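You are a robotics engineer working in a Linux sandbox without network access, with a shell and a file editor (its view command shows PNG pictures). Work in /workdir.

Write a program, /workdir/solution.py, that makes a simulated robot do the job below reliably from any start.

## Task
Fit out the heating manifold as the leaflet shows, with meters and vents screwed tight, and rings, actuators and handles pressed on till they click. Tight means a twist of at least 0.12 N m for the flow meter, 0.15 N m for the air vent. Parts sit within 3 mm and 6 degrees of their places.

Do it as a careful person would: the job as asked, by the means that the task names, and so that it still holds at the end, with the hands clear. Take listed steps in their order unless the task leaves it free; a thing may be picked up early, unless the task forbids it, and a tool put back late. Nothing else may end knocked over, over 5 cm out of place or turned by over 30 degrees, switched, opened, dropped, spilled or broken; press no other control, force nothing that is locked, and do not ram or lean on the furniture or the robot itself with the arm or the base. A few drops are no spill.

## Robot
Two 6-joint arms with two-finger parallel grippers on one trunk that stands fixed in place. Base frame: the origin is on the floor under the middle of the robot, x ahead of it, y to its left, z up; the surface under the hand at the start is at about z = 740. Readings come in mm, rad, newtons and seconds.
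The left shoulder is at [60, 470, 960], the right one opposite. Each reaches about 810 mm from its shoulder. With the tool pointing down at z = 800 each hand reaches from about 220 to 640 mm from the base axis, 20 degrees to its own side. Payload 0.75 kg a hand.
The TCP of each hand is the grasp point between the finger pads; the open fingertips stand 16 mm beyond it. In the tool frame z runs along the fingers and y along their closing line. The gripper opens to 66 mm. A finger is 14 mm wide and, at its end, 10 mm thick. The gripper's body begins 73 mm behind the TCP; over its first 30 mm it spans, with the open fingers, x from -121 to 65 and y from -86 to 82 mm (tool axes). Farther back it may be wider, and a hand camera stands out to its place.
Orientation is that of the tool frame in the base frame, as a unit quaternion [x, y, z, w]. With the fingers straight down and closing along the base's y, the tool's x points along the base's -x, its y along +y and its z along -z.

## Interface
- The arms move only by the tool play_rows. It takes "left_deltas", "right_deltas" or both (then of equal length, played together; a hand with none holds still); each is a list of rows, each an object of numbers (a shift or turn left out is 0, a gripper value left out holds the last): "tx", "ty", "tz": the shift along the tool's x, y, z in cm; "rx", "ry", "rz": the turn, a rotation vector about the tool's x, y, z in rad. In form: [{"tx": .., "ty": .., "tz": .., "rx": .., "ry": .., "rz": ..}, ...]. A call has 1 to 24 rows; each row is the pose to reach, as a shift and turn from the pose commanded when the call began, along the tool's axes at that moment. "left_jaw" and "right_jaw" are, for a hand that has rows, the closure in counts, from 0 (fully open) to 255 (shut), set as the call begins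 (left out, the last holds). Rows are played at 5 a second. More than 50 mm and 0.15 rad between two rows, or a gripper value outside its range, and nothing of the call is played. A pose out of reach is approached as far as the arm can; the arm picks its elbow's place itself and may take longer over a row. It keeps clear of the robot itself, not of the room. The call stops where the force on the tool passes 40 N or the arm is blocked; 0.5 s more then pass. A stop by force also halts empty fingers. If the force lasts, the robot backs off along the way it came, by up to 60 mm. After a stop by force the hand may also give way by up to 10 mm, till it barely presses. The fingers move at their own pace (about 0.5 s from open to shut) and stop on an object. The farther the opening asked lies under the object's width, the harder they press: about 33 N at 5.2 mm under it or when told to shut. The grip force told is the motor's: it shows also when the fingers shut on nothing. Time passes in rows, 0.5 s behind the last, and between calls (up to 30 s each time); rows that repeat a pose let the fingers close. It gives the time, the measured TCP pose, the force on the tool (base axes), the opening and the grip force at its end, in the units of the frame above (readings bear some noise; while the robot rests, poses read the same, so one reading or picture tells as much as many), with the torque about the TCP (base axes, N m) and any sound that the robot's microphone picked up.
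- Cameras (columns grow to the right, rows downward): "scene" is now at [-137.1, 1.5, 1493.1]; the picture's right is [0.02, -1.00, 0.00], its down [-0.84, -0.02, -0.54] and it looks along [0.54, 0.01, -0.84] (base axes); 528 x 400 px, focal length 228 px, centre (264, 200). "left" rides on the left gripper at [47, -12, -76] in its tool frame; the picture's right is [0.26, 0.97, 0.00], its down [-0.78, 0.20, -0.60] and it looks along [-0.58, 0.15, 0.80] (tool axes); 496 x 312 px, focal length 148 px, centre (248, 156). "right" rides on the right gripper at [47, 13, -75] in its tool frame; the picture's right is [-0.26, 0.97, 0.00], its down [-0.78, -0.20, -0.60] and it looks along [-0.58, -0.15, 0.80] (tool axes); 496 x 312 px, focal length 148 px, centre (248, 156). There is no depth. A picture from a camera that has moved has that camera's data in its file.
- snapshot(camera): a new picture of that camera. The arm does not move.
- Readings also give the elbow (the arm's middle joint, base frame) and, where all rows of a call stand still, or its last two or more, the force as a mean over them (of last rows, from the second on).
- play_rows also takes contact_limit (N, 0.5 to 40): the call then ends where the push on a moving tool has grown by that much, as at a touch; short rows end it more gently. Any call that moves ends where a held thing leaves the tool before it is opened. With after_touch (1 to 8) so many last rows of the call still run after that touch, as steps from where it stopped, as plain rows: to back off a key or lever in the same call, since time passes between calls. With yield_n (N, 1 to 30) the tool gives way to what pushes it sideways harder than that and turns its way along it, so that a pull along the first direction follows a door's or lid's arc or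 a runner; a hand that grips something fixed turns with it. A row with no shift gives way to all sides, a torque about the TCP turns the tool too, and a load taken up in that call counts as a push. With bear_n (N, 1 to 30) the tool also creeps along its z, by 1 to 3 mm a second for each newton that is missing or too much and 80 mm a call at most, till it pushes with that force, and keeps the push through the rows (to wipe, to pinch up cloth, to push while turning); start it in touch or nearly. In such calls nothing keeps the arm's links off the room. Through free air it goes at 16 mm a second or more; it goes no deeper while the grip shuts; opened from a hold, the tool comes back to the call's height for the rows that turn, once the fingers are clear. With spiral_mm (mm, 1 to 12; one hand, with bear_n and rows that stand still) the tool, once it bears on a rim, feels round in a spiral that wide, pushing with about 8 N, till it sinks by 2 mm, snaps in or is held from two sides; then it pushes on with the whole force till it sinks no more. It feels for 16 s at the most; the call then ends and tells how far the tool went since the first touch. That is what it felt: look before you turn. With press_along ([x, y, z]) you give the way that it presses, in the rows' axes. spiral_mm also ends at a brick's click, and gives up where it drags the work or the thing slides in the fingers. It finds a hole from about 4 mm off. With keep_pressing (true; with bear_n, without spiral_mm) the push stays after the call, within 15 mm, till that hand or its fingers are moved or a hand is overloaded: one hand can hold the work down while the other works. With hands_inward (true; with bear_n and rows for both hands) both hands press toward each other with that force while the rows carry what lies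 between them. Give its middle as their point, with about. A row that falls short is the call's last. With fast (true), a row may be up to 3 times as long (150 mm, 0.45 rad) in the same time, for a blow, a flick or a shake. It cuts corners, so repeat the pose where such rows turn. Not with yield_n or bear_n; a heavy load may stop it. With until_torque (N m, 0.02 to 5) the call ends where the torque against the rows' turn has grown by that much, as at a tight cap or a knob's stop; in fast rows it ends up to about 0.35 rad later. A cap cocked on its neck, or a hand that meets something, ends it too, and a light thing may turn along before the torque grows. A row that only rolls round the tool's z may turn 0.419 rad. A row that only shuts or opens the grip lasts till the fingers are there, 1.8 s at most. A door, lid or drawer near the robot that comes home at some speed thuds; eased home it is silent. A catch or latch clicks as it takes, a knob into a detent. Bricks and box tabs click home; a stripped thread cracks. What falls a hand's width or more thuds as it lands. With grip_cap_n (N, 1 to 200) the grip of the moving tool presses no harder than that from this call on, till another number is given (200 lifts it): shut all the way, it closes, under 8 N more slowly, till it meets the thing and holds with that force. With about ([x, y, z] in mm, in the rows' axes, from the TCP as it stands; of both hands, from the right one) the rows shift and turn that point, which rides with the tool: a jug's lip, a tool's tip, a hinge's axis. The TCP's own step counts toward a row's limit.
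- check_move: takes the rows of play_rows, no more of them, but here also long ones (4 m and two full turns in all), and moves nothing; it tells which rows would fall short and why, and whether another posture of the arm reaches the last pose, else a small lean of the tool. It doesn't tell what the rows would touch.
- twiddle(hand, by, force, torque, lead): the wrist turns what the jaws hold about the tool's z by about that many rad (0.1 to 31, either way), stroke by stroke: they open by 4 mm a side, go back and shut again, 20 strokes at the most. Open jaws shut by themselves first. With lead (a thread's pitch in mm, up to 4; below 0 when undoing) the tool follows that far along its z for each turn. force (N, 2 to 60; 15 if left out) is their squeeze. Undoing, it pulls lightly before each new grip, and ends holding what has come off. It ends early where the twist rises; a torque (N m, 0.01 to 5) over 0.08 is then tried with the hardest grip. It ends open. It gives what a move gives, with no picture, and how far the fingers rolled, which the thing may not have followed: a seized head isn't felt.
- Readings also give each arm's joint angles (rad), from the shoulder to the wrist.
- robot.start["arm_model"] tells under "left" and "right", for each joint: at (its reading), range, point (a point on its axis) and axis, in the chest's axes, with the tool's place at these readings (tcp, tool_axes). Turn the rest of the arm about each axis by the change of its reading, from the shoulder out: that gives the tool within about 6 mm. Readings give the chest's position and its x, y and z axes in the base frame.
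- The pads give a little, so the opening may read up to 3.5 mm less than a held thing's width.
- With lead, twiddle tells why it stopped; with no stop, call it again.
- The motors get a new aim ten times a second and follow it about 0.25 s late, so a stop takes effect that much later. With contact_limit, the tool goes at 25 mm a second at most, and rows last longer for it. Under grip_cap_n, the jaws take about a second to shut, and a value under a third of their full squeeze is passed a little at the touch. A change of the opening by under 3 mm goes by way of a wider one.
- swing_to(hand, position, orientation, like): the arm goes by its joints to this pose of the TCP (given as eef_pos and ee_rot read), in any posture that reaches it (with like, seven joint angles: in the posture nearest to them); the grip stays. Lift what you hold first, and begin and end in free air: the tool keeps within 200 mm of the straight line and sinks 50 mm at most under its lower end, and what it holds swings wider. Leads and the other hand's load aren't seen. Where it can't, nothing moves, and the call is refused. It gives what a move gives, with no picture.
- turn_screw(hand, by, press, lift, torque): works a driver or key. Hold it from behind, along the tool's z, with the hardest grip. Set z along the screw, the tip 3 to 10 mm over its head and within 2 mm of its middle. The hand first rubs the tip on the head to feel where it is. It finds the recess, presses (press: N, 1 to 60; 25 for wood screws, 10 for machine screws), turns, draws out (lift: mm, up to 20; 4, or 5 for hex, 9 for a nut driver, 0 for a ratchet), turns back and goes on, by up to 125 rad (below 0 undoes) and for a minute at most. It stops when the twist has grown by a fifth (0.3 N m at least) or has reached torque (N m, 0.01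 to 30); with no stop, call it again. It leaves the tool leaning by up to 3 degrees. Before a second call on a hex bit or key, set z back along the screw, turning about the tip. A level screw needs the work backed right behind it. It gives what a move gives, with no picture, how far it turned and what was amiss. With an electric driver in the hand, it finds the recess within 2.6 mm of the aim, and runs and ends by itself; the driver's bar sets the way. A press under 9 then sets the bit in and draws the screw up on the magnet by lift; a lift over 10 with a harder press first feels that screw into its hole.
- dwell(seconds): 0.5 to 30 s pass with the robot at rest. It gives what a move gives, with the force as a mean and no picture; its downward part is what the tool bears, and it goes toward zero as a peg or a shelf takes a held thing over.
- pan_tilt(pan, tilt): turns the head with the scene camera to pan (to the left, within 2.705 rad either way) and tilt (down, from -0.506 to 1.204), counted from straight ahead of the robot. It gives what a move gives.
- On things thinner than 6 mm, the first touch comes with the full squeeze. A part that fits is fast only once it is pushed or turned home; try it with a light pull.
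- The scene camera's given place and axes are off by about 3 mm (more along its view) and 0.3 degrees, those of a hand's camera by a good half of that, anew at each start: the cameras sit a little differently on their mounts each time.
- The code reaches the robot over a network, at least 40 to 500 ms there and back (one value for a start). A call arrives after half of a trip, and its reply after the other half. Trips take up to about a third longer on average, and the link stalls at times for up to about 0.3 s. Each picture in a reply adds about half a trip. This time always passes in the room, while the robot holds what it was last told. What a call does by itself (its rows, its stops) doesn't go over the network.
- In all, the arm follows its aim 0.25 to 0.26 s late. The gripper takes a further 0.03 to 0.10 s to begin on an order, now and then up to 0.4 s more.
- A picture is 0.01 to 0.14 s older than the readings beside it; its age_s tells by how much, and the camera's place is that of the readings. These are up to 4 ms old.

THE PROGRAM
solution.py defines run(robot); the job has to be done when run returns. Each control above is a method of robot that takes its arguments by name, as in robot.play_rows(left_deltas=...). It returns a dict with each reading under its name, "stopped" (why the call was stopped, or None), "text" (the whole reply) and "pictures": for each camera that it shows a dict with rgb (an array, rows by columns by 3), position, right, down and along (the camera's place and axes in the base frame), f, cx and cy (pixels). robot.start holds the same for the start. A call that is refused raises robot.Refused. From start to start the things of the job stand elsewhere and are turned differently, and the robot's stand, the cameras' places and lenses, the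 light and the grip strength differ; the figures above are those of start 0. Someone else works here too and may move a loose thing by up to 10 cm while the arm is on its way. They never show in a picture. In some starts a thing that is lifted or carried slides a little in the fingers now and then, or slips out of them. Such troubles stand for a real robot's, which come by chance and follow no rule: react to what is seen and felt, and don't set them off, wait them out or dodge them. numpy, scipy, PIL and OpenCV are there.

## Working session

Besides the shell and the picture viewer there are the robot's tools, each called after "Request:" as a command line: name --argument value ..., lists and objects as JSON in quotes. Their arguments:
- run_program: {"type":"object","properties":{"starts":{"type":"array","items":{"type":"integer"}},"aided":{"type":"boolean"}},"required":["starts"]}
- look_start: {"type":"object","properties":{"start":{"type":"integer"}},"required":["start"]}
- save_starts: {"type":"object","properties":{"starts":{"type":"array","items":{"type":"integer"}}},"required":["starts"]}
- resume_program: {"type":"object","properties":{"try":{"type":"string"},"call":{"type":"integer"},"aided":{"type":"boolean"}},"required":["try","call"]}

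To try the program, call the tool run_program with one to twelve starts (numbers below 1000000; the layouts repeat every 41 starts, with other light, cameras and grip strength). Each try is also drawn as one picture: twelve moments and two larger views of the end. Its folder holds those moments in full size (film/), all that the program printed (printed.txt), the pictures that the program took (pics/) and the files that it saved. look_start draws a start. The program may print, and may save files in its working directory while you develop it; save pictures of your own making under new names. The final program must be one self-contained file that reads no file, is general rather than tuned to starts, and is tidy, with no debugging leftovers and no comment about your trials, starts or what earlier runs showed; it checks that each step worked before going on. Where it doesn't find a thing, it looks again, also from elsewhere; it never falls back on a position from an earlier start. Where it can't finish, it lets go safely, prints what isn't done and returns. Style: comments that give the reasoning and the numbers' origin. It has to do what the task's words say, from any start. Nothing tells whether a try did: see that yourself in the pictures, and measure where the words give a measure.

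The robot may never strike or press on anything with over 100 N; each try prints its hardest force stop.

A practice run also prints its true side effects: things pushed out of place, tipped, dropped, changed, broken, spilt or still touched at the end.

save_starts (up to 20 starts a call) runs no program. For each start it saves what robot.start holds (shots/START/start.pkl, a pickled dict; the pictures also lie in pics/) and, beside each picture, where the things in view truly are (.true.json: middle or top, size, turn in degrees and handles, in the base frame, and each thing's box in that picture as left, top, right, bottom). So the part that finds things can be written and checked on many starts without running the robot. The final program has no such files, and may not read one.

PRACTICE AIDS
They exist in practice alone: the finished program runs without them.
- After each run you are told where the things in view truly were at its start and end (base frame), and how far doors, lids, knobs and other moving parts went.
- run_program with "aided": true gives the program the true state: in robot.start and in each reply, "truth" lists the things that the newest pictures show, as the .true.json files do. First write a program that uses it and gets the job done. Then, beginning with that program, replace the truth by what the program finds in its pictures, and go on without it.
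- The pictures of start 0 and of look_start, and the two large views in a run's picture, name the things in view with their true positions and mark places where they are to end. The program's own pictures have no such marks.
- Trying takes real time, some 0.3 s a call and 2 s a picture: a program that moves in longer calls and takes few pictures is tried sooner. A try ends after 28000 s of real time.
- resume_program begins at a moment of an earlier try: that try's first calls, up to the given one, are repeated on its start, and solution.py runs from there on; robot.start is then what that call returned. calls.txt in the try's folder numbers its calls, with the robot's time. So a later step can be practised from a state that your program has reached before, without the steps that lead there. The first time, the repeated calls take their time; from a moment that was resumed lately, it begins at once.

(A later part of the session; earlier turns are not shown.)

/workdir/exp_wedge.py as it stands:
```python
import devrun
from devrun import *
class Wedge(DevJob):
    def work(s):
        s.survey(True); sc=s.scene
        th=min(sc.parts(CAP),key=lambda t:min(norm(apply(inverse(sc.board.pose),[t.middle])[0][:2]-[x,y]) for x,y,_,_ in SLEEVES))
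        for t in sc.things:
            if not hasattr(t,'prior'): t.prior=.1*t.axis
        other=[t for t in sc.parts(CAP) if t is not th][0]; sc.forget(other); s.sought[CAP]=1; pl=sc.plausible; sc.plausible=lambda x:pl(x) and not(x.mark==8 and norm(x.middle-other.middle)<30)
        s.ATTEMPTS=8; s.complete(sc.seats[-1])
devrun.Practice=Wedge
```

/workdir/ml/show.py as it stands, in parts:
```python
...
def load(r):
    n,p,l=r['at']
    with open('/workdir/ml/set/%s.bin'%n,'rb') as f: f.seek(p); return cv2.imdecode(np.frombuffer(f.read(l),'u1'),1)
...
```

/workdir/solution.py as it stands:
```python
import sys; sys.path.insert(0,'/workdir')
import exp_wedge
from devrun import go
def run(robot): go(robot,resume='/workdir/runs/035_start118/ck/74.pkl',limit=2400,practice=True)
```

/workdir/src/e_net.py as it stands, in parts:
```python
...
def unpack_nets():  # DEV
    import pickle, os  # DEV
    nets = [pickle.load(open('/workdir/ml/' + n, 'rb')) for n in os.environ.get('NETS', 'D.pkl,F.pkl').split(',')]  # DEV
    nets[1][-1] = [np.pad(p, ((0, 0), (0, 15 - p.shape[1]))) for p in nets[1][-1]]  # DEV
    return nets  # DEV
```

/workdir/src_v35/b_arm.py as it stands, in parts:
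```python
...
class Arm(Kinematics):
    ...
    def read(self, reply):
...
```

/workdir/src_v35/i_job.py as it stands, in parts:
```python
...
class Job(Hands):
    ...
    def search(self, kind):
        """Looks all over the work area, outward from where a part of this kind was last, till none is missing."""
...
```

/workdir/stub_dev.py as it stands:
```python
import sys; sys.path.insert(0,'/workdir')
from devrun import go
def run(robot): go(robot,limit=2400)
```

```bash
cd /workdir && cat src/e_net.py; tail -n +81 devrun.py; cat dev.py | head -60
```

```text
from d_kit import *  # DEV

# ---------------------------------------------------------------- finding things in a picture
#
# Two small convolutional nets, trained on pictures of the kit, do the seeing: the finder proposes
# where things are, and the refiner corrects a guessed pose from a cut-out around it.

class Net:
    """A layer (weights, biases) folds square cells into one; (weights, biases, weights) is a residual block."""

    def __init__(self, layers):
        self.layers = layers

    def __call__(self, pictures, conditions):
        x = pictures.astype(np.float32) * np.float32(4 / 255) - np.float32(1.8)
        for weights, biases, *back in self.layers:
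            count, rows, columns, depth = x.shape
            side = round((len(weights) / depth) ** 0.5)
            if back:
                padded = np.pad(x, ((0, 0), (side // 2,) * 2, (side // 2,) * 2, (0, 0)))
                cells = np.lib.stride_tricks.sliding_window_view(padded, (side, side), (1, 2)).transpose(0, 1, 2, 4, 5, 3)
            else:
                cells = x.reshape(count, rows // side, side, columns // side, side, depth).swapaxes(2, 3)
            y = (cells.reshape(-1, len(weights)) @ weights).reshape(*cells.shape[:3], -1)
            y += (conditions.astype(np.float32) @ biases)[:, None, None]
            x = x + (np.maximum(y, 0).reshape(-1, y.shape[3]) @ back[0]).reshape(x.shape) if back else y
        return x


def chart_rays(points, distance):
    """Rays (in the chart's axes) through points of a stereographic chart, given in pixels from its middle.

    This projection keeps shapes, so a part looks alike anywhere in the wide picture; things at
    the given distance get one pixel a millimetre.
    """
    p = points / (2 * distance)
    stretch = 1 + p[..., :1] ** 2 + p[..., 1:] ** 2
    return np.concatenate([2 * p, 2 - stretch], -1) / stretch


def chart(view, axes, distance, points):
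    """The picture redrawn at these points of a chart about the ray axes[:, 2]."""
    rays = chart_rays(points, np.float32(distance)) @ (axes.T @ view.camera[:3, :3]).astype(np.float32)
    source = rays[..., :2] / np.maximum(rays[..., 2:], 0.05) * np.float32(view.f) + view.centre.astype(np.float32)
    return cv2.remap(view.rgb, source, None, cv2.INTER_LINEAR)


def pixel_grid(corner, size):
    return np.dstack(np.meshgrid(*(np.arange(n, dtype=np.float32) + np.float32(c) for c, n in zip(corner, size))))


def is_winged(mark):
    return (mark == BLUE_HANDLE.index) | (mark == RED_HANDLE.index)


class Sighting:
    """A pose of a thing of class mark. weight and axis_weight are the inverse covariances of middle and axis."""

    def __init__(self, mark, middle, axis=EZ, wing=EY, spread=10.0, axis_spread=1.0):
        self.mark, self.middle, self.axis, self.wing = mark, middle, axis, wing
        self.weight, self.axis_weight = np.eye(3) / spread ** 2, np.eye(3) / axis_spread ** 2
        self.evidence = -3.0     # the finder's log odds for it
        self.seen = 0.0          # how sure the refiner is that the thing is there
        self.blur = 0.0          # how unsure it is of the pose, for choosing between two readings
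        self.odds = 0.0          # log odds that the axis points to the part's top rather than to its foot

    def axis_toward(self, direction):
        return -self.axis if self.axis @ direction < 0 else self.axis

    def odds_toward(self, direction):
        """What it adds to the log odds that the part's top lies that way. Pictures share their errors, hence the limit."""
        return min(self.odds, 5.0) * (self.axis @ direction)

    @property
    def pose(self):
        """A round part's y is taken level, as fingers can best close on it that way."""
        return tool_pose(self.middle, self.axis, self.wing if is_winged(self.mark) else np.cross(EZ, self.axis) + 1e-6 * EY)


class Eyes:
    # Pixels a millimetre in the refiner's cut-out, so that each class about fills it.
    ZOOM = np.array([0.76, 1.6, 1.5, 0.88, 0.8, 1.15, 1.02, 1.02, 1.25, 1.3, 1.5, 1.5, 1.0, 1.0, 1.3, 0.6, 0.7])
    CUT_OUT = pixel_grid((-31.5, -31.5), (64, 64))
    CONE = 55 * DEG      # the finder looks this far from straight down

    def __init__(self):
        self.finder, self.refiner = map(Net, unpack_nets())

    def propose(self, view):
        """Rough poses of whatever the picture shows."""
        axes, distance = np.diag([1.0, -1.0, -1.0]), 1.1 * (view.eye[2] - TABLE_Z - 35)
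        rays = view.rays(pixel_grid((0, 0), np.array(view.rgb.shape[1::-1]) // 8 + 1) * 8).reshape(-1, 3) @ axes
        rays = rays[rays[:, 2] > np.cos(self.CONE)]
        if len(rays) < 100:
            return []
        points = 2 * distance * rays[:, :2] / (1 + rays[:, 2:])
        points = pixel_grid(points.min(0), (np.ptp(points, axis=0) // 8 + 2) * 8)
        out = self.finder(chart(view, axes, distance, points)[None], np.ones((1, 1)))[0]
        # For each cell of 8 x 8 pixels and each class: evidence, shift, scale, axis, doubled wing angle.
        out = out.reshape(*out.shape[:2], CLASSES, 9)
        evidence = np.ascontiguousarray(out[..., 0])
        found = []
        for row, column, mark in np.argwhere((evidence > -1.5) & (evidence == cv2.dilate(evidence, np.ones((3, 3))))):
            o = out[row, column, mark].astype(float)
            ray = chart_rays(points[8 * row, 8 * column] + 3.5 + 8 * o[1:3], distance)
            local, half = axes @ swing(EZ, ray), np.arctan2(o[8], o[7]) / 2
            wing, sight = local @ heading(half), axes @ ray
            found.append(Sighting(mark, view.eye + sight * distance * 2 / (1 + ray[2]) * np.exp(-o[3] / 5),
                                  unit(local @ o[4:7]), unit(wing - sight * wing[2] / sight[2])))
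            found[-1].evidence = o[0]
        return found

    def refine(self, view, guesses, rounds=2):
        """Corrected sightings, one for each guess."""
        for _ in range(rounds):
            guesses = [better for first in range(0, len(guesses), 8) for better in self.correct(view, guesses[first:first + 8])]
        return guesses

    def best_reading(self, view, kind, poses):
        """The surest and sharpest sighting of a part from several guessed poses, of which the first is the likeliest."""
        def surprise(s):
            return norm(s.middle - poses[0][:3, 3]) / 12 + angle(s.axis_toward(poses[0][:3, 2]), poses[0][:3, 2])

        sightings = self.refine(view, [Sighting(kind.index, t[:3, 3], t[:3, 2], t[:3, 1]) for t in poses], 4)
        return min(sightings, key=lambda s: s.blur - 4 * np.log(s.seen) + surprise(s) - 0.5 * (s is sightings[0]))

    def correct(self, view, guesses):
        """One round. Each cut-out is turned so that the guessed axis points up, and is also read mirrored."""
        pictures, conditions, charts = [], [], []
        for guess in guesses:
            ray, distance, mark = unit(guess.middle - view.eye), norm(guess.middle - view.eye), guess.mark
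            axis = -guess.axis if mark == RING.index and guess.axis @ ray > 0 else guess.axis
            down = unit((np.cross(ray, guess.wing) if is_winged(mark) else ray * (axis @ ray) - axis) + 1e-6 * square_to(ray))
            down = -down if down @ axis > 0 else down
            axes = np.column_stack([np.cross(down, ray), down, ray])
            picture = chart(view, axes, distance * self.ZOOM[mark], self.CUT_OUT)
            a, w = axis @ axes, guess.wing @ axes * is_winged(mark)
            w = -w if w[0] < 0 else w
            for mirror in (1, -1):
                condition = np.zeros(3 * CLASSES + 4)
                condition[mark:3 * CLASSES:CLASSES] = 1, a[1], a[2]
                condition[-4:] = mirror * a[0], w[0], mirror * w[2], 100 / distance - 0.6
                pictures.append(picture[:, ::mirror])
                conditions.append(condition)
            charts.append((axes, distance, a, w))
        out = self.refiner(np.array(pictures), np.array(conditions)).reshape(len(guesses), 2, -1).astype(float)
        # Outputs: evidence, shift (in 4 pixels), log range (in 1/12), change of axis and of wing
        # (in 1/4), the log spreads of shift, range, axis across the ray and axis along it, and
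        # the log odds that the guess is end for end.
        out[:, 1, [1, 4, 8, 9]] *= -1
        better = []
        for guess, (axes, distance, a, w), o in zip(guesses, charts, out.mean(1)):
            zoom, mark = self.ZOOM[guess.mark], guess.mark
            distance_now = distance * np.exp(np.clip(o[3] / 12, -0.3, 0.3))
            s = Sighting(mark, view.eye + axes @ chart_rays(4 * o[1:3], distance * zoom) * distance_now, guess.axis)
            if not PORT <= mark <= PACK:
                s.axis = unit(axes @ (a + o[4:7] / 4))
            if mark < PORT and mark != RING.index:      # a ring looks the same either way up
                s.axis, s.odds = -s.axis if o[14] > 0 else s.axis, abs(o[14])
            if is_winged(mark):
                s.wing = unit(axes @ (w + o[7:10] / 4))
            # The calibration leaves 0.3 mm and 0.15 degrees, on top of what the net expects of itself.
            spread = np.exp(np.clip(o[10:14] - 1.5, -5, 2))
            across = np.hypot(3 * spread[0] / zoom, 0.3 + 0.0025 * distance)
            s.weight = axes / np.array([across, across, distance * np.hypot(spread[1] / 9, 0.012)]) ** 2 @ axes.T
            s.axis_weight = axes / np.hypot(spread[[2, 2, 3]] / 4, 0.02) ** 2 @ axes.T
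            s.evidence, s.seen, s.blur = guess.evidence, 1 / (1 + np.exp(-np.clip(o[0], -20, 20))), o[10:14].sum()
            better.append(s)
        return better


def unpack_nets():  # DEV
    import pickle, os  # DEV
    nets = [pickle.load(open('/workdir/ml/' + n, 'rb')) for n in os.environ.get('NETS', 'D.pkl,F.pkl').split(',')]  # DEV
    nets[1][-1] = [np.pad(p, ((0, 0), (0, 15 - p.shape[1]))) for p in nets[1][-1]]  # DEV
    return nets  # DEV
    try:
        if resume:
            def arm_init(a,r,side): a.robot,a.side,a.jaw,a.load,a.clicked=r,side,0,None,False; Kinematics.__init__(a,side,[0,0,0],np.eye(4))
            Arm.__init__=arm_init
        job=S.job=(Practice if practice else DevJob)(robot)
        if not resume:
            if T: robot.pan_tilt(pan=2.5,tilt=0.0); robot.snapshot(camera='scene')
            robot.pan_tilt(pan=-.35,tilt=.8)
            if cheat and (S.board is None or S.leaflet is None):
                for t in json_truth(): S.board=t['centre'] if t['name']=='manifold kit board' else S.board; S.leaflet=t if t['name']=='manifold leaflet' else S.leaflet
        job.work(); job.withdraw()
    except SystemExit: pass
    except Exception: log(traceback.format_exc())
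    dnote('END real %.0f s; not done:'%(time.time()-t0),[s.name for s in S.job.scene.seats if not s.done][:2])
def json_truth():
    s=int(os.getcwd().split('start')[-1]); s=100+(s-100)%41; D=pickle.load(open('/workdir/data/A%d.pkl'%s,'rb')); return D['first']+[t for v in D['views'] for t in v['truth']]
class Practice(DevJob):
    W=np.array([1.2,.7,1.8,3,1.2,2.6,.5,.5,1.8])
    def shuffle(s,rng):
        sc,P=s.scene,s.planner; T=[t for t in sc.parts() if t.belief>1]
        w=np.array([s.W[t.mark]*(.25 if t.axis[2]<-.7 else 1.5 if t.axis[2]<.7 else 1) for t in T]); th=T[rng.choice(len(T),p=w/w.sum())]; kind=th.kind
        g=P.square[kind]; c,F=P.takings(th,g); c=c+g['cost']
        if not np.isfinite(c).any(): return
        lean=np.arccos(-(F@g['tool'])[...,2,2].clip(-1,1)); want=rng.choice([90,115,180],p=[.4,.3,.3] if th.axis[2]>.7 else [.1,.1,.8] if kind in(ACTUATOR,THERMOMETER,CAP,INSERT,BLUE_HANDLE,RED_HANDLE) else [.6,.4,0])
        b=np.unravel_index((c*.5-(4*g['tool'][:,2,2] if want>100 else 1.5*np.nan_to_num(lean))+rng.uniform(0,1.2,c.shape)).argmin(),c.shape); arm=s.arms[b[0]]
        dnote('shuffle',kind.name,th.middle.round(),'tilt %.0f'%(angle(th.axis,EZ)/DEG)); P.setbacks=[]; s.pick(Plan(0,th,arm,g[b[1]],F[b])); load=arm.load
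        v=arm.look(); load.observe(sc.eyes,v); H=Heights(sc.solids())
        for rep in range(4):
            spot=apply(sc.board.pose,[[rng.uniform(-130,120),rng.uniform(-190,230),0]])[0]
            tools=np.array([pointing_down(spot,rng.uniform(0,7),rng.uniform(0,1.05)**.5*heading(np.array(rng.uniform(0,7)))) for _ in range(500)]); tools[:,:2,3]+=rng.normal(0,40,(500,2))
            pts=np.concatenate([apply(tools@load.pose,kind.points),finger_points(tools,load.width+8)],1); tools=shifted(tools,(2.5-H.gap(pts,1))[:,None]*EZ); part=tools@load.pose
            high=apply(part,kind.points)[...,2].min(1)-754; cost=P.rate([arm],H,tools,load.width,eased=1)[0]*.15+np.abs(np.arccos(part[:,2,2].clip(-1,1))/DEG-want)/20+np.maximum(high-12,0)/12+9*(part[:,0,3]<sc.table_edge+70)
            if cost.min()<7: break
        else: return s.put_away(arm)
        s.travel(arm,tools[cost.argmin()]); p=arm.tool@load.pose; t=truth_of(kind,p[:3,3]); a=p[:3,2]; tilt=angle(a,EZ)/DEG
        with open('hints.pkl','ab') as f: pickle.dump(dict(call=S.robot.n,k=kind.index,pose=p,tilt=tilt,truth=t),f)
        s.let_go(arm,min(66,load.width+16)); s.rise(arm); y=rng.uniform(0,7)
        for j in range(3): s.look_over(p[:3,3]*[1,1,0]+760*EZ,(y+2.1*j+np.pi)%(2*np.pi)-np.pi,rng.uniform(0,110),arm if norm(arm.shoulder-p[:3,3])<680 else None)
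        t=truth_of(kind,p[:3,3]); u=min(sc.parts(kind),key=lambda u:norm(u.middle-p[:3,3]),default=None)
        dnote('   lies',kind.name,'want',want,'let go at %.0f'%tilt,'true',t and t['tilt'],*(('seen %.0f'%(angle(u.axis,EZ)/DEG),'off %.0f'%norm(u.middle-t['centre']),'turned %.0f'%(angle(u.axis*[1,1,0],a*[1,1,0])/DEG)) if u and t else ()))
    def work(s):
        s.survey(True); rng=np.random.default_rng(int(os.getcwd().split('start')[-1]))
        for seat in s.scene.seats:
            if seat.kind is CAP:
                s.ATTEMPTS=4; s.complete(seat)
        for seat in s.scene.seats:
            if seat.filled: seat.filled=seat.done=False; s.scene.expect(CAP,s.scene.seat_pose(seat),5)
        for i in range(200):
            if S.robot.n>S.limit: break
            try:
                try: s.shuffle(rng)
                except s.troubles as e: dnote(e); s.recover()
            except s.troubles as e: dnote(e)
import sys; sys.path.insert(0,'/workdir/src')
import pickle,time,os
from c_calib import *
np.set_printoptions(linewidth=220,suppress=True,precision=2)
def log(*a):
    with open('log.txt','a') as f: print(*a,file=f)
def extra(r): return ' '.join(l for l in r['text'].split('\n') if not l.startswith(('left_','right_','left j','right j','clock','chest','head','truth')))[:400]
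class Rec:
    """logs calls"""
    def __init__(s,robot): s._r=robot; s.start=robot.start; s.Refused=robot.Refused; s.n=0; s.truth=robot.start.get('truth'); s.last=robot.start
    def __getattr__(s,k):
        f=getattr(s._r,k)
        def g(**kw):
            r=f(**kw); s.n+=1
            if 'truth' in r: s.truth=r['truth']
            if 'clock' in r: s.last=r
            with open('calls.log','a') as fl:
                o={a:(len(b) if a.endswith('deltas') else b) for a,b in kw.items() if a not in('position','orientation','like')}
                print(s.n,r.get('clock'),k,o,*((r['left_width'],r['right_width'],r['left_eef_pos'],r['right_eef_pos'],r['left_ft_force'],r['right_ft_force'],extra(r)) if 'clock' in r else ()),file=fl)
            return r
        return g
def park(arm):
    arm.swing(arm.joints(pointing_down([330,-500*arm.sign,1060])))
def survey_poses(arm,n,seed=0,z=(940,1000)):
    rng=np.random.default_rng(seed); out=[]
    while len(out)<n:
        p=np.array([rng.uniform(300,600),rng.uniform(-450,100) if arm.sign>0 else rng.uniform(-50,400),rng.uniform(*z)])
        az=np.arctan2(p[1]-arm.shoulder[1],p[0]-60); t=rng.uniform(0,.45); a=rng.uniform(0,2*np.pi)
        T=pointing_down(p,az+rng.uniform(-2.3,2.3),(t*np.cos(a),t*np.sin(a)))
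        if arm.reaches(T): out.append(T)
    q=arm.joints(np.array(out)); return q[np.argsort(q[:,5])]
def startup(robot,n=16,dwell=True):
    arms=[Arm(robot,'left'),Arm(robot,'right')]; V=[]
    park(arms[1])
    for a in arms:
        for q in survey_poses(a,n):
            a.swing(q)
            if dwell: a.read(robot.dwell(seconds=0.5))
            V.append(a.look())
        park(a)
    t=time.time(); log('calib',calibrate(arms,V),time.time()-t,[a.unknowns/CALIBRATION_SPREAD for a in arms])
    return arms,V
def vdict(v,**k): return dict(rgb=v.rgb,camera=v.camera,tool=v.tool,f=v.f,side=v.arm.side,opening=v.opening,q=v.q,**k)
class PV(View):
    load=None
    def __init__(s,d): s.__dict__.update(d); s.eye=s.camera[:3,3]; s.centre=np.array([247.5,155.5])
def save_cal(arms,name='cal.pkl'): pickle.dump([(a.shoulder,a.mount,a.unknowns) for a in arms],open(name,'wb'))
def load_cal(robot,name):
    arms=[]
    for side,(sh,m,u) in zip(('left','right'),pickle.load(open(name,'rb'))):
        a=Arm.__new__(Arm); Kinematics.__init__(a,side,sh,m); a.calibrate(u); a.robot,a.side,a.jaw,a.load,a.clicked=robot,side,0,None,False; a.read(robot.start); a.forget_command(); arms.append(a)
    return arms

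def _swing(self,q):
    self.command=q-self.sag(q)+STICTION*np.tanh((q-self.q)/0.01); self.command_known=False; self.restate_command()
Arm.swing=_swing
```

```bash
cd /workdir && cat src/b_arm.py src/c_calib.py
```

```text
from a_base import *  # DEV

# ---------------------------------------------------------------- the arms

# Link lengths, read off robot.start["arm_model"].
UPPER_ARM = np.array([60.0, 0.0, 300.0])
FOREARM = 300.0
WRIST_TO_TCP = 199.7
MOVING_JOINTS = [0, 1, 3, 4, 5, 6]     # the third of the seven readings is always 0
# A little inside the given ranges. The elbow is straight at 0.2; near there the robot falls short of its rows.
JOINT_LOW = np.array([-2.9, -1.7, 0.42, -2.9, -1.75, -3.02])
JOINT_HIGH = np.array([2.9, 1.2, 3.0, 2.9, 2.15, 3.02])

# Measured with free moves all over the table: a joint ends SAG rad per N m of gravity torque past
# its command, and STICTION rad short of it in the direction in which it last moved.
SAG = np.array([0.0, 3.2, 2.5, 15.0, 12.0, 0.0]) * 1e-3
STICTION = np.array([4.0, 12.0, 7.5, 2.5, 1.5, 5.5]) * 1e-3

FULL_OPENING = 66.0
FINGER_TIP = 16.0                      # along the tool's z
PALM = -73.0

# Spread of an arm's unknowns from start to start: joint zeros (rad), tilt of its foot (rad),
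# shift of its foot (mm), shift (mm) and turn (rad) of its camera on the mount.
CALIBRATION_SPREAD = np.array([0.02] * 3 + [0.035] * 3 + [0.01] * 2 + [1.5] * 3 + [1.5] * 3 + [0.004] * 3)


def finger_half_width(z):
    """A finger at the tool's z: 14 wide and 10 thick at its tip, and growing toward its root."""
    return np.minimum(7 + 0.36 * (FINGER_TIP - z), 29)


def finger_thickness(z):
    return np.clip(3 + 0.45 * (FINGER_TIP - z), 10, 28)


def spin(axis, angles):
    """Rotation matrices about the y axis (1) or the z axis (2)."""
    c, s = np.cos(angles), np.sin(angles)
    i, j = (2, 0) if axis == 1 else (0, 1)
    r = np.zeros(np.shape(angles) + (3, 3))
    r[..., axis, axis], r[..., i, i], r[..., j, j], r[..., j, i], r[..., i, j] = 1, c, c, s, -s
    return r


class Kinematics:
    """One arm's geometry: as the robot reckons it ("nominal") and as it truly is."""

    def __init__(self, side, shoulder, mount):
        self.sign = 1.0 if side == "right" else -1.0     # the left arm's roll joints are mirrored
        self.shoulder = np.asarray(shoulder, float)
        self.mount = mount                               # the camera's given pose in the tool frame
        self.calibrate(np.zeros(len(CALIBRATION_SPREAD)))

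    def calibrate(self, unknowns):
        self.unknowns = unknowns
        self.zeros = unknowns[:6]
        tilt = turn([*unknowns[6:8], 0])
        self.foot = pose(self.shoulder + unknowns[8:11] - tilt @ self.shoulder, tilt)
        self.true_mount = pose(self.mount[:3, 3] + unknowns[11:14], turn(unknowns[14:17]) @ self.mount[:3, :3])

    def links(self, q):
        """Nominal elbow, wrist and tool pose."""
        q = np.asarray(q)
        upper = spin(2, self.sign * q[..., 0]) @ spin(1, q[..., 1])
        elbow = self.shoulder + upper @ UPPER_ARM
        fore = upper @ spin(1, q[..., 2])
        wrist = elbow + FOREARM * fore[..., 2]
        tool = fore @ spin(2, self.sign * q[..., 3]) @ spin(1, q[..., 4]) @ spin(2, self.sign * q[..., 5])
        return elbow, wrist, pose(wrist + WRIST_TO_TCP * tool[..., 2], tool)

    def nominal(self, q):
        return self.links(q)[2]

    def nominal_joints(self, t):
        """Joint angles (elbow up, wrist bent down) for nominal poses; NaN out of reach."""
        w = t[..., :3, 3] - WRIST_TO_TCP * t[..., :3, 2] - self.shoulder
        upper, crook = norm(UPPER_ARM), np.arctan2(UPPER_ARM[0], UPPER_ARM[2])
        cosine = (np.sum(w * w, -1) - upper ** 2 - FOREARM ** 2) / (2 * upper * FOREARM)
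        bend = np.arccos(np.where(np.abs(cosine) <= 1, cosine, np.nan))
        waist = np.arctan2(w[..., 1], w[..., 0])
        shoulder = (np.arctan2(norm(w[..., :2]), w[..., 2]) - crook
                    - np.arctan2(FOREARM * np.sin(bend), upper + FOREARM * np.cos(bend)))
        m = np.swapaxes(spin(2, waist) @ spin(1, shoulder + bend + crook), -1, -2) @ t[..., :3, :3]
        return np.stack([self.sign * waist, shoulder, bend + crook,
                         self.sign * np.arctan2(m[..., 1, 2], m[..., 0, 2]),
                         np.arccos(np.clip(m[..., 2, 2], -1, 1)),
                         self.sign * np.arctan2(m[..., 2, 1], -m[..., 2, 0])], -1)

    def true(self, q):
        """Where the tool truly is at these readings."""
        return self.foot @ self.nominal(q + self.zeros)

    def joints(self, t):
        """The readings at which the tool truly has these poses."""
        return self.nominal_joints(inverse(self.foot) @ t) - self.zeros

    def reaches(self, t):
        """Whether poses lie in the joints' ranges, away from the wrist's straight (singular) posture."""
        q = self.joints(t)
        return np.all((q >= JOINT_LOW) & (q <= JOINT_HIGH), -1) & (q[..., 4] > 0.25)

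    def camera(self, q):
        """Where the hand's camera truly is at these readings."""
        return self.true(q) @ self.true_mount

    def sharpen(self, q, t, angle_spread=6e-4):
        """Joint readings are coarse (steps of 1.5 mrad); the nominal pose t read with them (to 0.1 mm) refines them."""
        poses = self.nominal(q + np.vstack([np.zeros(6), 1e-5 * np.eye(6)]))
        misses = np.hstack([(poses[:, :3, 3] - t[:3, 3]) / 0.1, rotvec(poses[:, :3, :3] @ t[:3, :3].T) / angle_spread])
        slope = (misses[1:] - misses[0]) / 1e-5
        return q - np.linalg.solve(slope @ slope.T + np.eye(6) / 6e-4 ** 2, slope @ misses[0])

    def sag(self, q):
        """How far gravity pulls the joints past their commands (link masses of about 0.8, 0.5, 0.9 kg)."""
        elbow, wrist, tool = self.links(q)
        hand = wrist + 80 * tool[..., :3, 2]
        upper, fore = self.shoulder + 0.7 * (elbow - self.shoulder), elbow + 0.43 * (wrist - elbow)
        pitch = heading(self.sign * np.asarray(q)[..., 0] + np.pi / 2)
        roll = unit(wrist - elbow)

        def torque(axis, pivot, *masses):
            return sum(np.sum(np.cross(at - pivot, -9.81e-3 * kg * EZ) * axis, -1) for kg, at in masses)

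        shoulder = torque(pitch, self.shoulder, (0.8, upper), (0.5, fore), (0.9, hand))
        return SAG * np.stack([0 * shoulder, shoulder, torque(pitch, elbow, (0.5, fore), (0.9, hand)),
                               torque(self.sign * roll, wrist, (0.9, hand)),
                               torque(unit(np.cross(roll, tool[..., :3, 2])), wrist, (0.9, hand)), 0 * shoulder], -1)


def given_camera(picture):
    axes = np.array([picture["right"], picture["down"], picture["along"]]).T
    return pose(picture["position"], Rotation.from_matrix(axes).as_matrix())


def given_tool(reply, side):
    return pose(reply[side + "_eef_pos"], Rotation.from_quat(reply[side + "_ee_rot"]).as_matrix())


class View:
    """A hand camera's picture with the readings that place it."""

    def __init__(self, arm, picture):
        self.arm, self.opening, self.load = arm, arm.opening, arm.load
        self.rgb = np.asarray(picture["rgb"])
        self.f = picture["f"]
        self.centre = np.array([picture["cx"], picture["cy"]]) - 0.5     # pixel centres lie at whole numbers
        self.q = arm.sharpen(arm.q, given_camera(picture) @ inverse(arm.mount), 1e-4)
        self.place()

    def place(self):
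        self.camera = self.arm.camera(self.q)
        self.tool = self.arm.true(self.q)
        self.eye = self.camera[:3, 3]

    def project(self, points):
        """Pixels and depths of points."""
        local = (np.asarray(points) - self.eye) @ self.camera[:3, :3]
        depth = local[..., 2]
        return local[..., :2] / np.maximum(depth, 1e-3)[..., None] * self.f + self.centre, depth

    def rays(self, pixels):
        xy = (np.asarray(pixels) - self.centre) / self.f
        return unit(np.concatenate([xy, np.ones_like(xy[..., :1])], -1) @ self.camera[:3, :3].T)

    def shows(self, point, within):
        pixel, depth = self.project(point)
        return depth > 0 and norm(point - self.eye) < within and np.all(np.abs(pixel - self.centre) < self.centre - 5)

    def hides(self, point):
        """Whether a finger, or what the fingers hold, is in front of a point."""
        sight = apply(inverse(self.tool), self.eye + np.arange(20, 150, 5)[:, None] * unit(point - self.eye))
        x, y, z = np.abs(sight[:, 0]), np.abs(sight[:, 1]) - self.opening / 2, sight[:, 2]
        if np.any((z < FINGER_TIP + 3) & (x < finger_half_width(z) + 3) & (y > -3) & (y < finger_thickness(z) + 3)):
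            return True
        return self.load is not None and self.load.kind.contains(apply(inverse(self.load.pose), sight), 3).any()


class Arm(Kinematics):
    """Moves one arm to true poses, making up for its sag and friction."""

    def __init__(self, robot, side):
        chest = np.array(robot.start["chest position"]).round()
        super().__init__(side, chest + robot.start["arm_model"][side]["point"][1],
                         inverse(given_tool(robot.start, side)) @ given_camera(robot.start["pictures"][side]))
        self.robot, self.side = robot, side
        self.jaw, self.load, self.clicked = 0, None, False
        self.read(robot.start)
        self.forget_command()

    def read(self, reply):
        self.reply = reply
        self.stopped = reply.get("stopped") or ("out of reach" if "out of reach" in reply["text"] else None)
        self.listen(reply)
        self.opening = reply[self.side + "_width"]
        self.force = np.array(reply[self.side + "_ft_force"])
        self.moment = np.array(reply[self.side + "_moment"])
        self.q = self.sharpen(np.array(reply[self.side + "_joint angles"])[MOVING_JOINTS], given_tool(reply, self.side))
        return reply

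    def listen(self, reply):
        """A catch snaps or clicks as it takes, and pops as it lets go."""
        for sound in re.findall(r"\b(snap|click|pop)\b", reply["text"].partition("heard")[2]):
            self.clicked = sound != "pop"

    @property
    def tool(self):
        return self.true(self.q)

    def forget_command(self):
        """After a stop the command is unknown; take the one that would hold the arm where it is."""
        command = self.q - self.sag(self.q)
        # A too straight elbow is bent in such a way that the hand stays about where it is.
        command += max(JOINT_LOW[2] - 0.04 - command[2], 0) * np.array([0, -0.5, 1, 0, -0.5, 0])
        self.command, self.command_known = np.clip(command, JOINT_LOW - 0.04, JOINT_HIGH + 0.015), False

    def look(self):
        reply = self.robot.snapshot(camera=self.side)
        self.listen(reply)
        return View(self, reply["pictures"][self.side])

    def restate_command(self):
        """Rows count from the last command, so an unknown one is first replaced by the only absolute order there is."""
        if self.command_known:
            return
        t = self.nominal(self.command)
        self.read(self.robot.swing_to(hand=self.side, position=t[:3, 3].tolist(),
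                                      orientation=Rotation.from_matrix(t[:3, :3]).as_quat().tolist(),
                                      like=np.insert(self.command, 2, 0).tolist()))
        self.command_known = not self.stopped

    def rows(self, commands, pace=0.13, **options):
        """Plays joint commands, in rows of at most 45 mm and pace rad; returns why it was stopped, or None."""
        for _ in range(2):      # even steps of the joints are uneven for the tool, so a second round is needed
            commands = np.vstack([self.command, commands])
            distances, rotations = apart(self.nominal(commands[:-1]), self.nominal(commands[1:]))
            counts = np.maximum(distances / 46, rotations / pace).astype(int) + 1
            commands = np.vstack([np.linspace(a, b, count + 1)[1:] for a, b, count in zip(commands, commands[1:], counts)])
        per_call = min(24, int(3 / pace))     # a call's whole turn stays under half a turn
        for first in range(0, len(commands), per_call):
            batch = commands[first:first + per_call]
            rows = [dict(zip(("tx", "ty", "tz", "rx", "ry", "rz"), (*(t[:3, 3] / 10).tolist(), *rotvec(t[:3, :3]).tolist())))
                    for t in inverse(self.nominal(self.command)) @ self.nominal(batch)]
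            self.read(self.robot.play_rows(**{self.side + "_deltas": rows, self.side + "_jaw": self.jaw}, **options))
            self.command = batch[-1]
            if self.stopped or "bear_n" in options:
                self.forget_command()
                break
        return self.stopped

    def follow(self, path, **options):
        """Takes the joints through a path of readings; returns why it was stopped, or None."""
        self.restate_command()
        path = np.asarray(path)
        lead = STICTION * np.tanh(np.diff(np.vstack([self.q, path]), axis=0) / 0.001)
        commands = path - self.sag(path) + lead
        # The arm creeps on for most of a second; the last command is held, so that readings and pictures show it at rest.
        return self.rows(np.vstack([commands, commands[-1], commands[-1]]), **options)

    def line(self, goal, step=25.0):
        """Joint readings on the straight way to a pose, at most step mm and 0.1 rad apart."""
        distance, rotation = apart(self.tool, goal)
        count = max(1, int(np.ceil(max(distance / step, rotation / 0.1))))
        path = self.joints(between(self.tool, goal, np.arange(1, count + 1) / count))
        if not np.all(np.abs(np.diff(np.vstack([self.q, path]), axis=0)) < 0.6):
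            raise Trouble("a pose is out of reach")
        return path

    def move(self, goal, step=25.0, **options):
        return self.follow(self.line(goal, step), **options)

    def edge(self, goal, step=25.0):
        """A short move. A joint that already leans the right way keeps its lead, so the errors of SAG drop out."""
        self.restate_command()
        path = self.line(goal, step)
        short, slack = path[-1] - self.q, self.command + self.sag(self.q) - self.q
        lead = np.sign(short) * np.clip(np.sign(short) * slack, 0.9 * STICTION, 1.5 * STICTION + 0.005)
        commands = np.where(np.abs(short) > 7e-4, path - self.sag(path) + lead, self.command)
        return self.rows(np.vstack([commands, commands[-1], commands[-1]]))

    def settle(self, goal, along, tolerance=0.6, leeway=1.4):
        """Nudges the tool till it is within a tolerance of a line through the goal, and within a leeway along it.

        The joints stick and slip by a millimetre or two, so that may take several goes.
        """
        for nudge in range(8):
            miss, eased = self.tool[:3, 3] - goal[:3, 3], max(1, nudge / 4)
            level = abs(miss @ along) < leeway * eased
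            if level and norm(np.cross(miss, along)) < tolerance * eased and apart(self.tool, goal)[1] < 0.014 * eased:
                return
            if norm(self.force) > 17:      # more than friction explains: it bears on something
                return
            if self.edge(shifted(goal, level * (miss @ along) * along)):
                raise Trouble("a nudge was stopped: %s" % self.stopped)

    def roll(self, by, pace, **options):
        """Turns the tool about its z and leaves the other joints' commands alone; returns how far it went."""
        self.restate_command()
        before = self.q[5]
        self.rows(self.command + by * self.sign * np.eye(6)[5], pace, **options)
        return (self.q[5] - before) * self.sign

    def stay(self, count=1, **options):
        return self.rows(np.tile(self.command, (count, 1)), **options)

    def aim_jaws(self, opening):
        """Sets the opening that the fingers take during the next rows."""
        self.jaw = int(round(np.clip(255 * (1 - opening / FULL_OPENING), 0, 255)))

    def grip(self, opening):
        self.aim_jaws(opening)
        self.stay()
from b_arm import *  # DEV

# ---------------------------------------------------------------- calibration on the table's cloth
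#
# The readings are off by some mm and degrees, anew at each start. The cloth is flat and mottled, so
# two pictures of the same spot tell how far their cameras are off against each other. Some thousand
# such pairs fix each arm's joint zeros, foot and camera mount.

PLAN_CORNER = np.array([880.0, 700.0])     # far left corner of the plan view
PLAN_SHAPE = (480, 940)
PLAN_STEP = 1.5                            # mm a pixel
PATCH = 14                                 # half a patch's side, in plan pixels


def cloth_mask(rgb):
    """Pixels of the cloth, which stays green under any of the room's colour casts."""
    r, g, b = cv2.split(cv2.GaussianBlur(rgb.astype(np.float32), (0, 0), 0.8) + 1)
    green = (g > 1.08 * r) & (g < 2.4 * r) & (g > 0.95 * b) & (g < 1.8 * b) & (g > 30) & (g < 250)
    return cv2.erode(green.astype(np.uint8), np.ones((5, 5))).astype(np.float32)


def plan_points(cells):
    """Table points at (row, column) cells of the plan view."""
    xy = PLAN_CORNER - PLAN_STEP * np.asarray(cells)
    return np.concatenate([xy, np.full_like(xy[..., :1], TABLE_Z)], -1)


def cloth_plan(view):
    """The cloth's mottle as seen from straight above, and where the picture shows it."""
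    points = plan_points(np.moveaxis(np.indices(PLAN_SHAPE), 0, -1))
    mask = cloth_mask(view.rgb)
    light = np.log(view.rgb.sum(2, dtype=np.float32) + 3)
    plan = cv2.remap(np.dstack([light * mask, mask]), view.project(points)[0].astype(np.float32), None, cv2.INTER_CUBIC)
    # The mottle is 2 to 7 mm in size; shadows are coarser, the camera's grain is finer.
    fine, coarse = (cv2.GaussianBlur(plan, (0, 0), mm / PLAN_STEP) for mm in (2, 7))
    mottle = fine[..., 0] / np.maximum(fine[..., 1], 1e-3) - coarse[..., 0] / np.maximum(coarse[..., 1], 1e-3)
    seen = (plan[..., 1] > 0.95) & (norm(points[..., :2] - view.eye[:2]) < 1.6 * (view.eye[2] - TABLE_Z))
    return np.clip(mottle, -0.04, 0.04) * seen, cv2.blur(seen.astype(np.float32), (2 * PATCH + 1,) * 2)


def cloth_matches(views, search):
    """Rows of (view, other view, pixel, other pixel) that show the same spot of cloth."""
    plans = [cloth_plan(view) for view in views]
    reach, found = PATCH + search, []
    for i, (mottle, cover) in enumerate(plans):
        for r, c in np.argwhere(cover[reach:-reach:20, reach:-reach:20] > 0.8) * 20 + reach:
            patch = mottle[r - PATCH:r + PATCH + 1, c - PATCH:c + PATCH + 1]
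            others = [j % len(views) for j in range(i + 1, i + len(views)) if plans[j % len(views)][1][r, c] > 0.6]
            for j in others[::len(others) // 5 + 1]:
                score = cv2.matchTemplate(plans[j][0][r - reach:r + reach + 1, c - reach:c + reach + 1],
                                          patch, cv2.TM_CCORR_NORMED)
                _, best, _, (u, v) = cv2.minMaxLoc(score)
                if best > 0.55 and 0 < min(u, v) and max(u, v) < 2 * search:
                    cell = [r - search + v + peak_offset(score[v - 1:v + 2, u]),
                            c - search + u + peak_offset(score[v, u - 1:u + 2])]
                    found.append([i, j, *views[i].project(plan_points([r, c]))[0],
                                  *views[j].project(plan_points(cell))[0]])
    return np.array(found).reshape(-1, 6)


def peak_offset(three):
    """Where a parabola through three samples has its top."""
    return (three[2] - three[0]) / max(2 * (2 * three[1] - three[0] - three[2]), 1e-6)


def calibrate(arms, views):
    """Fits the arms' unknowns to the pictures; returns the number of agreeing pairs and their median miss."""
    size = len(CALIBRATION_SPREAD)
    q = np.array([v.q for v in views])
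    owner = np.array([arms.index(v.arm) for v in views])
    x = np.concatenate([arm.unknowns / CALIBRATION_SPREAD for arm in arms])
    for search, scales in ((32, (8.0, 2.0)), (8, (1.0,)), (4, (0.7,))):
        matches = cloth_matches(views, search)
        if len(matches) < 200:
            return 0, np.inf
        matches = matches[::len(matches) // 4000 + 1]
        index = matches[:, :2].astype(int)
        xy = (matches[:, 2:].reshape(-1, 2, 2) - views[0].centre) / np.array([v.f for v in views])[index][..., None]
        rays = np.concatenate([xy, np.ones_like(xy[..., :1])], -1)[..., None]

        def misses(x):
            cameras = np.empty((len(views), 4, 4))
            for k, arm in enumerate(arms):
                arm.calibrate(x[k * size:(k + 1) * size] * CALIBRATION_SPREAD)
                cameras[owner == k] = arm.camera(q[owner == k])
            eye, ray = cameras[index, :3, 3], (cameras[index, :3, :3] @ rays)[..., 0]
            spot = eye[..., :2] + ray[..., :2] * (TABLE_Z - eye[..., 2:]) / ray[..., 2:]
            return spot[:, 0] - spot[:, 1]

        for scale in np.repeat(scales, 3):
            # Reweighting sheds false matches. Pairs share their pictures' errors, so they count for
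            # about a tenth of what their number would say.
            weight = 0.3 / scale / np.sqrt(1 + (norm(misses(x)) / scale) ** 2)[:, None] ** 2
            x = least_squares(lambda x: np.concatenate([(misses(x) * weight).ravel(), x]), x, max_nfev=2).x
        miss = norm(misses(x))
        for view in views:
            view.place()
    return int(np.sum(miss < 2)), float(np.median(miss))


def cloth_edge(views):
    """The x at which the cloth, and so the table, begins."""
    points = plan_points(np.moveaxis(np.indices(PLAN_SHAPE), 0, -1)[:, 300:600:10])
    cloth = sum(cv2.remap(cloth_mask(view.rgb), view.project(points)[0].astype(np.float32), None, cv2.INTER_NEAREST)
                * (norm(points - view.eye) < 400) for view in views)
    covered = np.mean(cloth > 1, 1) > 0.4
    return points[np.flatnonzero(covered)[-1], 0, 0] if covered.any() else points[-1, 0, 0]
```

```bash
cd /workdir && python mk.py && cat > e41.py <<'E'
from ed import *
s=open(E).read(); s=s[:s.index('def unpack_nets():  # DEV')]
s+='''def unpack_nets():  # DEV
    import pickle  # DEV
    return pickle.load(open('/workdir/ml/Q.pkl', 'rb'))  # DEV
'''
open(E,'w').write(s)
E
python -c "
import final,pickle
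n=final.unpack_nets(); pickle.dump([[list(l) for l in P] for P in n],open('ml/Q.pkl','wb'))"; python e41.py; tail -5 src/e_net.py
python - <<'E'
import glob,re,collections
L=collections.defaultdict(list)
for d in sorted(glob.glob('/workdir/runs/0[23]*_start*')):
    m=re.search(r'(\d+)_start(\d+)',d); r,s=int(m[1]),int(m[2])
    if r>=25:
        try: t=open(d+'/log.txt').read()
        except: continue
        L[s%41].append('%d:%d%s'%(r,s,'+' if 'not done: []' in t else '-'))
for k in range(41): print(k,L[k],end='; ')
E
```

```text
581472 bytes 5890 lines


def unpack_nets():  # DEV
    import pickle  # DEV
    return pickle.load(open('/workdir/ml/Q.pkl', 'rb'))  # DEV
0 []; 1 ['25:124+']; 2 ['25:125-']; 3 ['27:126-', '33:167-']; 4 ['27:127-', '33:168-']; 5 ['27:128-', '33:169-', '34:169-', '35:169-', '36:169-', '37:169-', '38:169-', '39:169-']; 6 ['27:129+']; 7 ['27:130-', '33:171-']; 8 ['27:131-', '33:172-']; 9 ['27:132-', '33:173-']; 10 ['27:133+']; 11 ['31:134-', '33:175-', '34:134+', '34:175-']; 12 ['31:135-', '34:135+']; 13 ['31:136+', '32:177-']; 14 ['31:137+', '32:178-', '34:137+']; 15 ['31:138-', '33:179-', '34:138-']; 16 ['31:139-', '33:180-', '34:139+']; 17 ['31:140+']; 18 ['31:223+']; 19 ['26:101-', '34:101+']; 20 ['31:225-', '34:225+']; 21 ['26:103-']; 22 ['25:104-']; 23 ['31:228-', '33:269-', '34:228+']; 24 ['31:229-', '33:270-', '34:229+']; 25 ['25:107-', '26:107-']; 26 ['25:108-']; 27 ['31:232-', '33:273-', '34:232+']; 28 ['25:110-']; 29 []; 30 []; 31 []; 32 []; 33 []; 34 []; 35 []; 36 ['25:118-', '35:118-']; 37 []; 38 ['25:120-']; 39 ['26:121-']; 40 []; 
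```

```bash
cd /workdir && sed -i 's/limit=2400/limit=3500/' stub_dev.py && cp stub_dev.py solution.py && cp -r src src_v42
```

```text
(no output)
```

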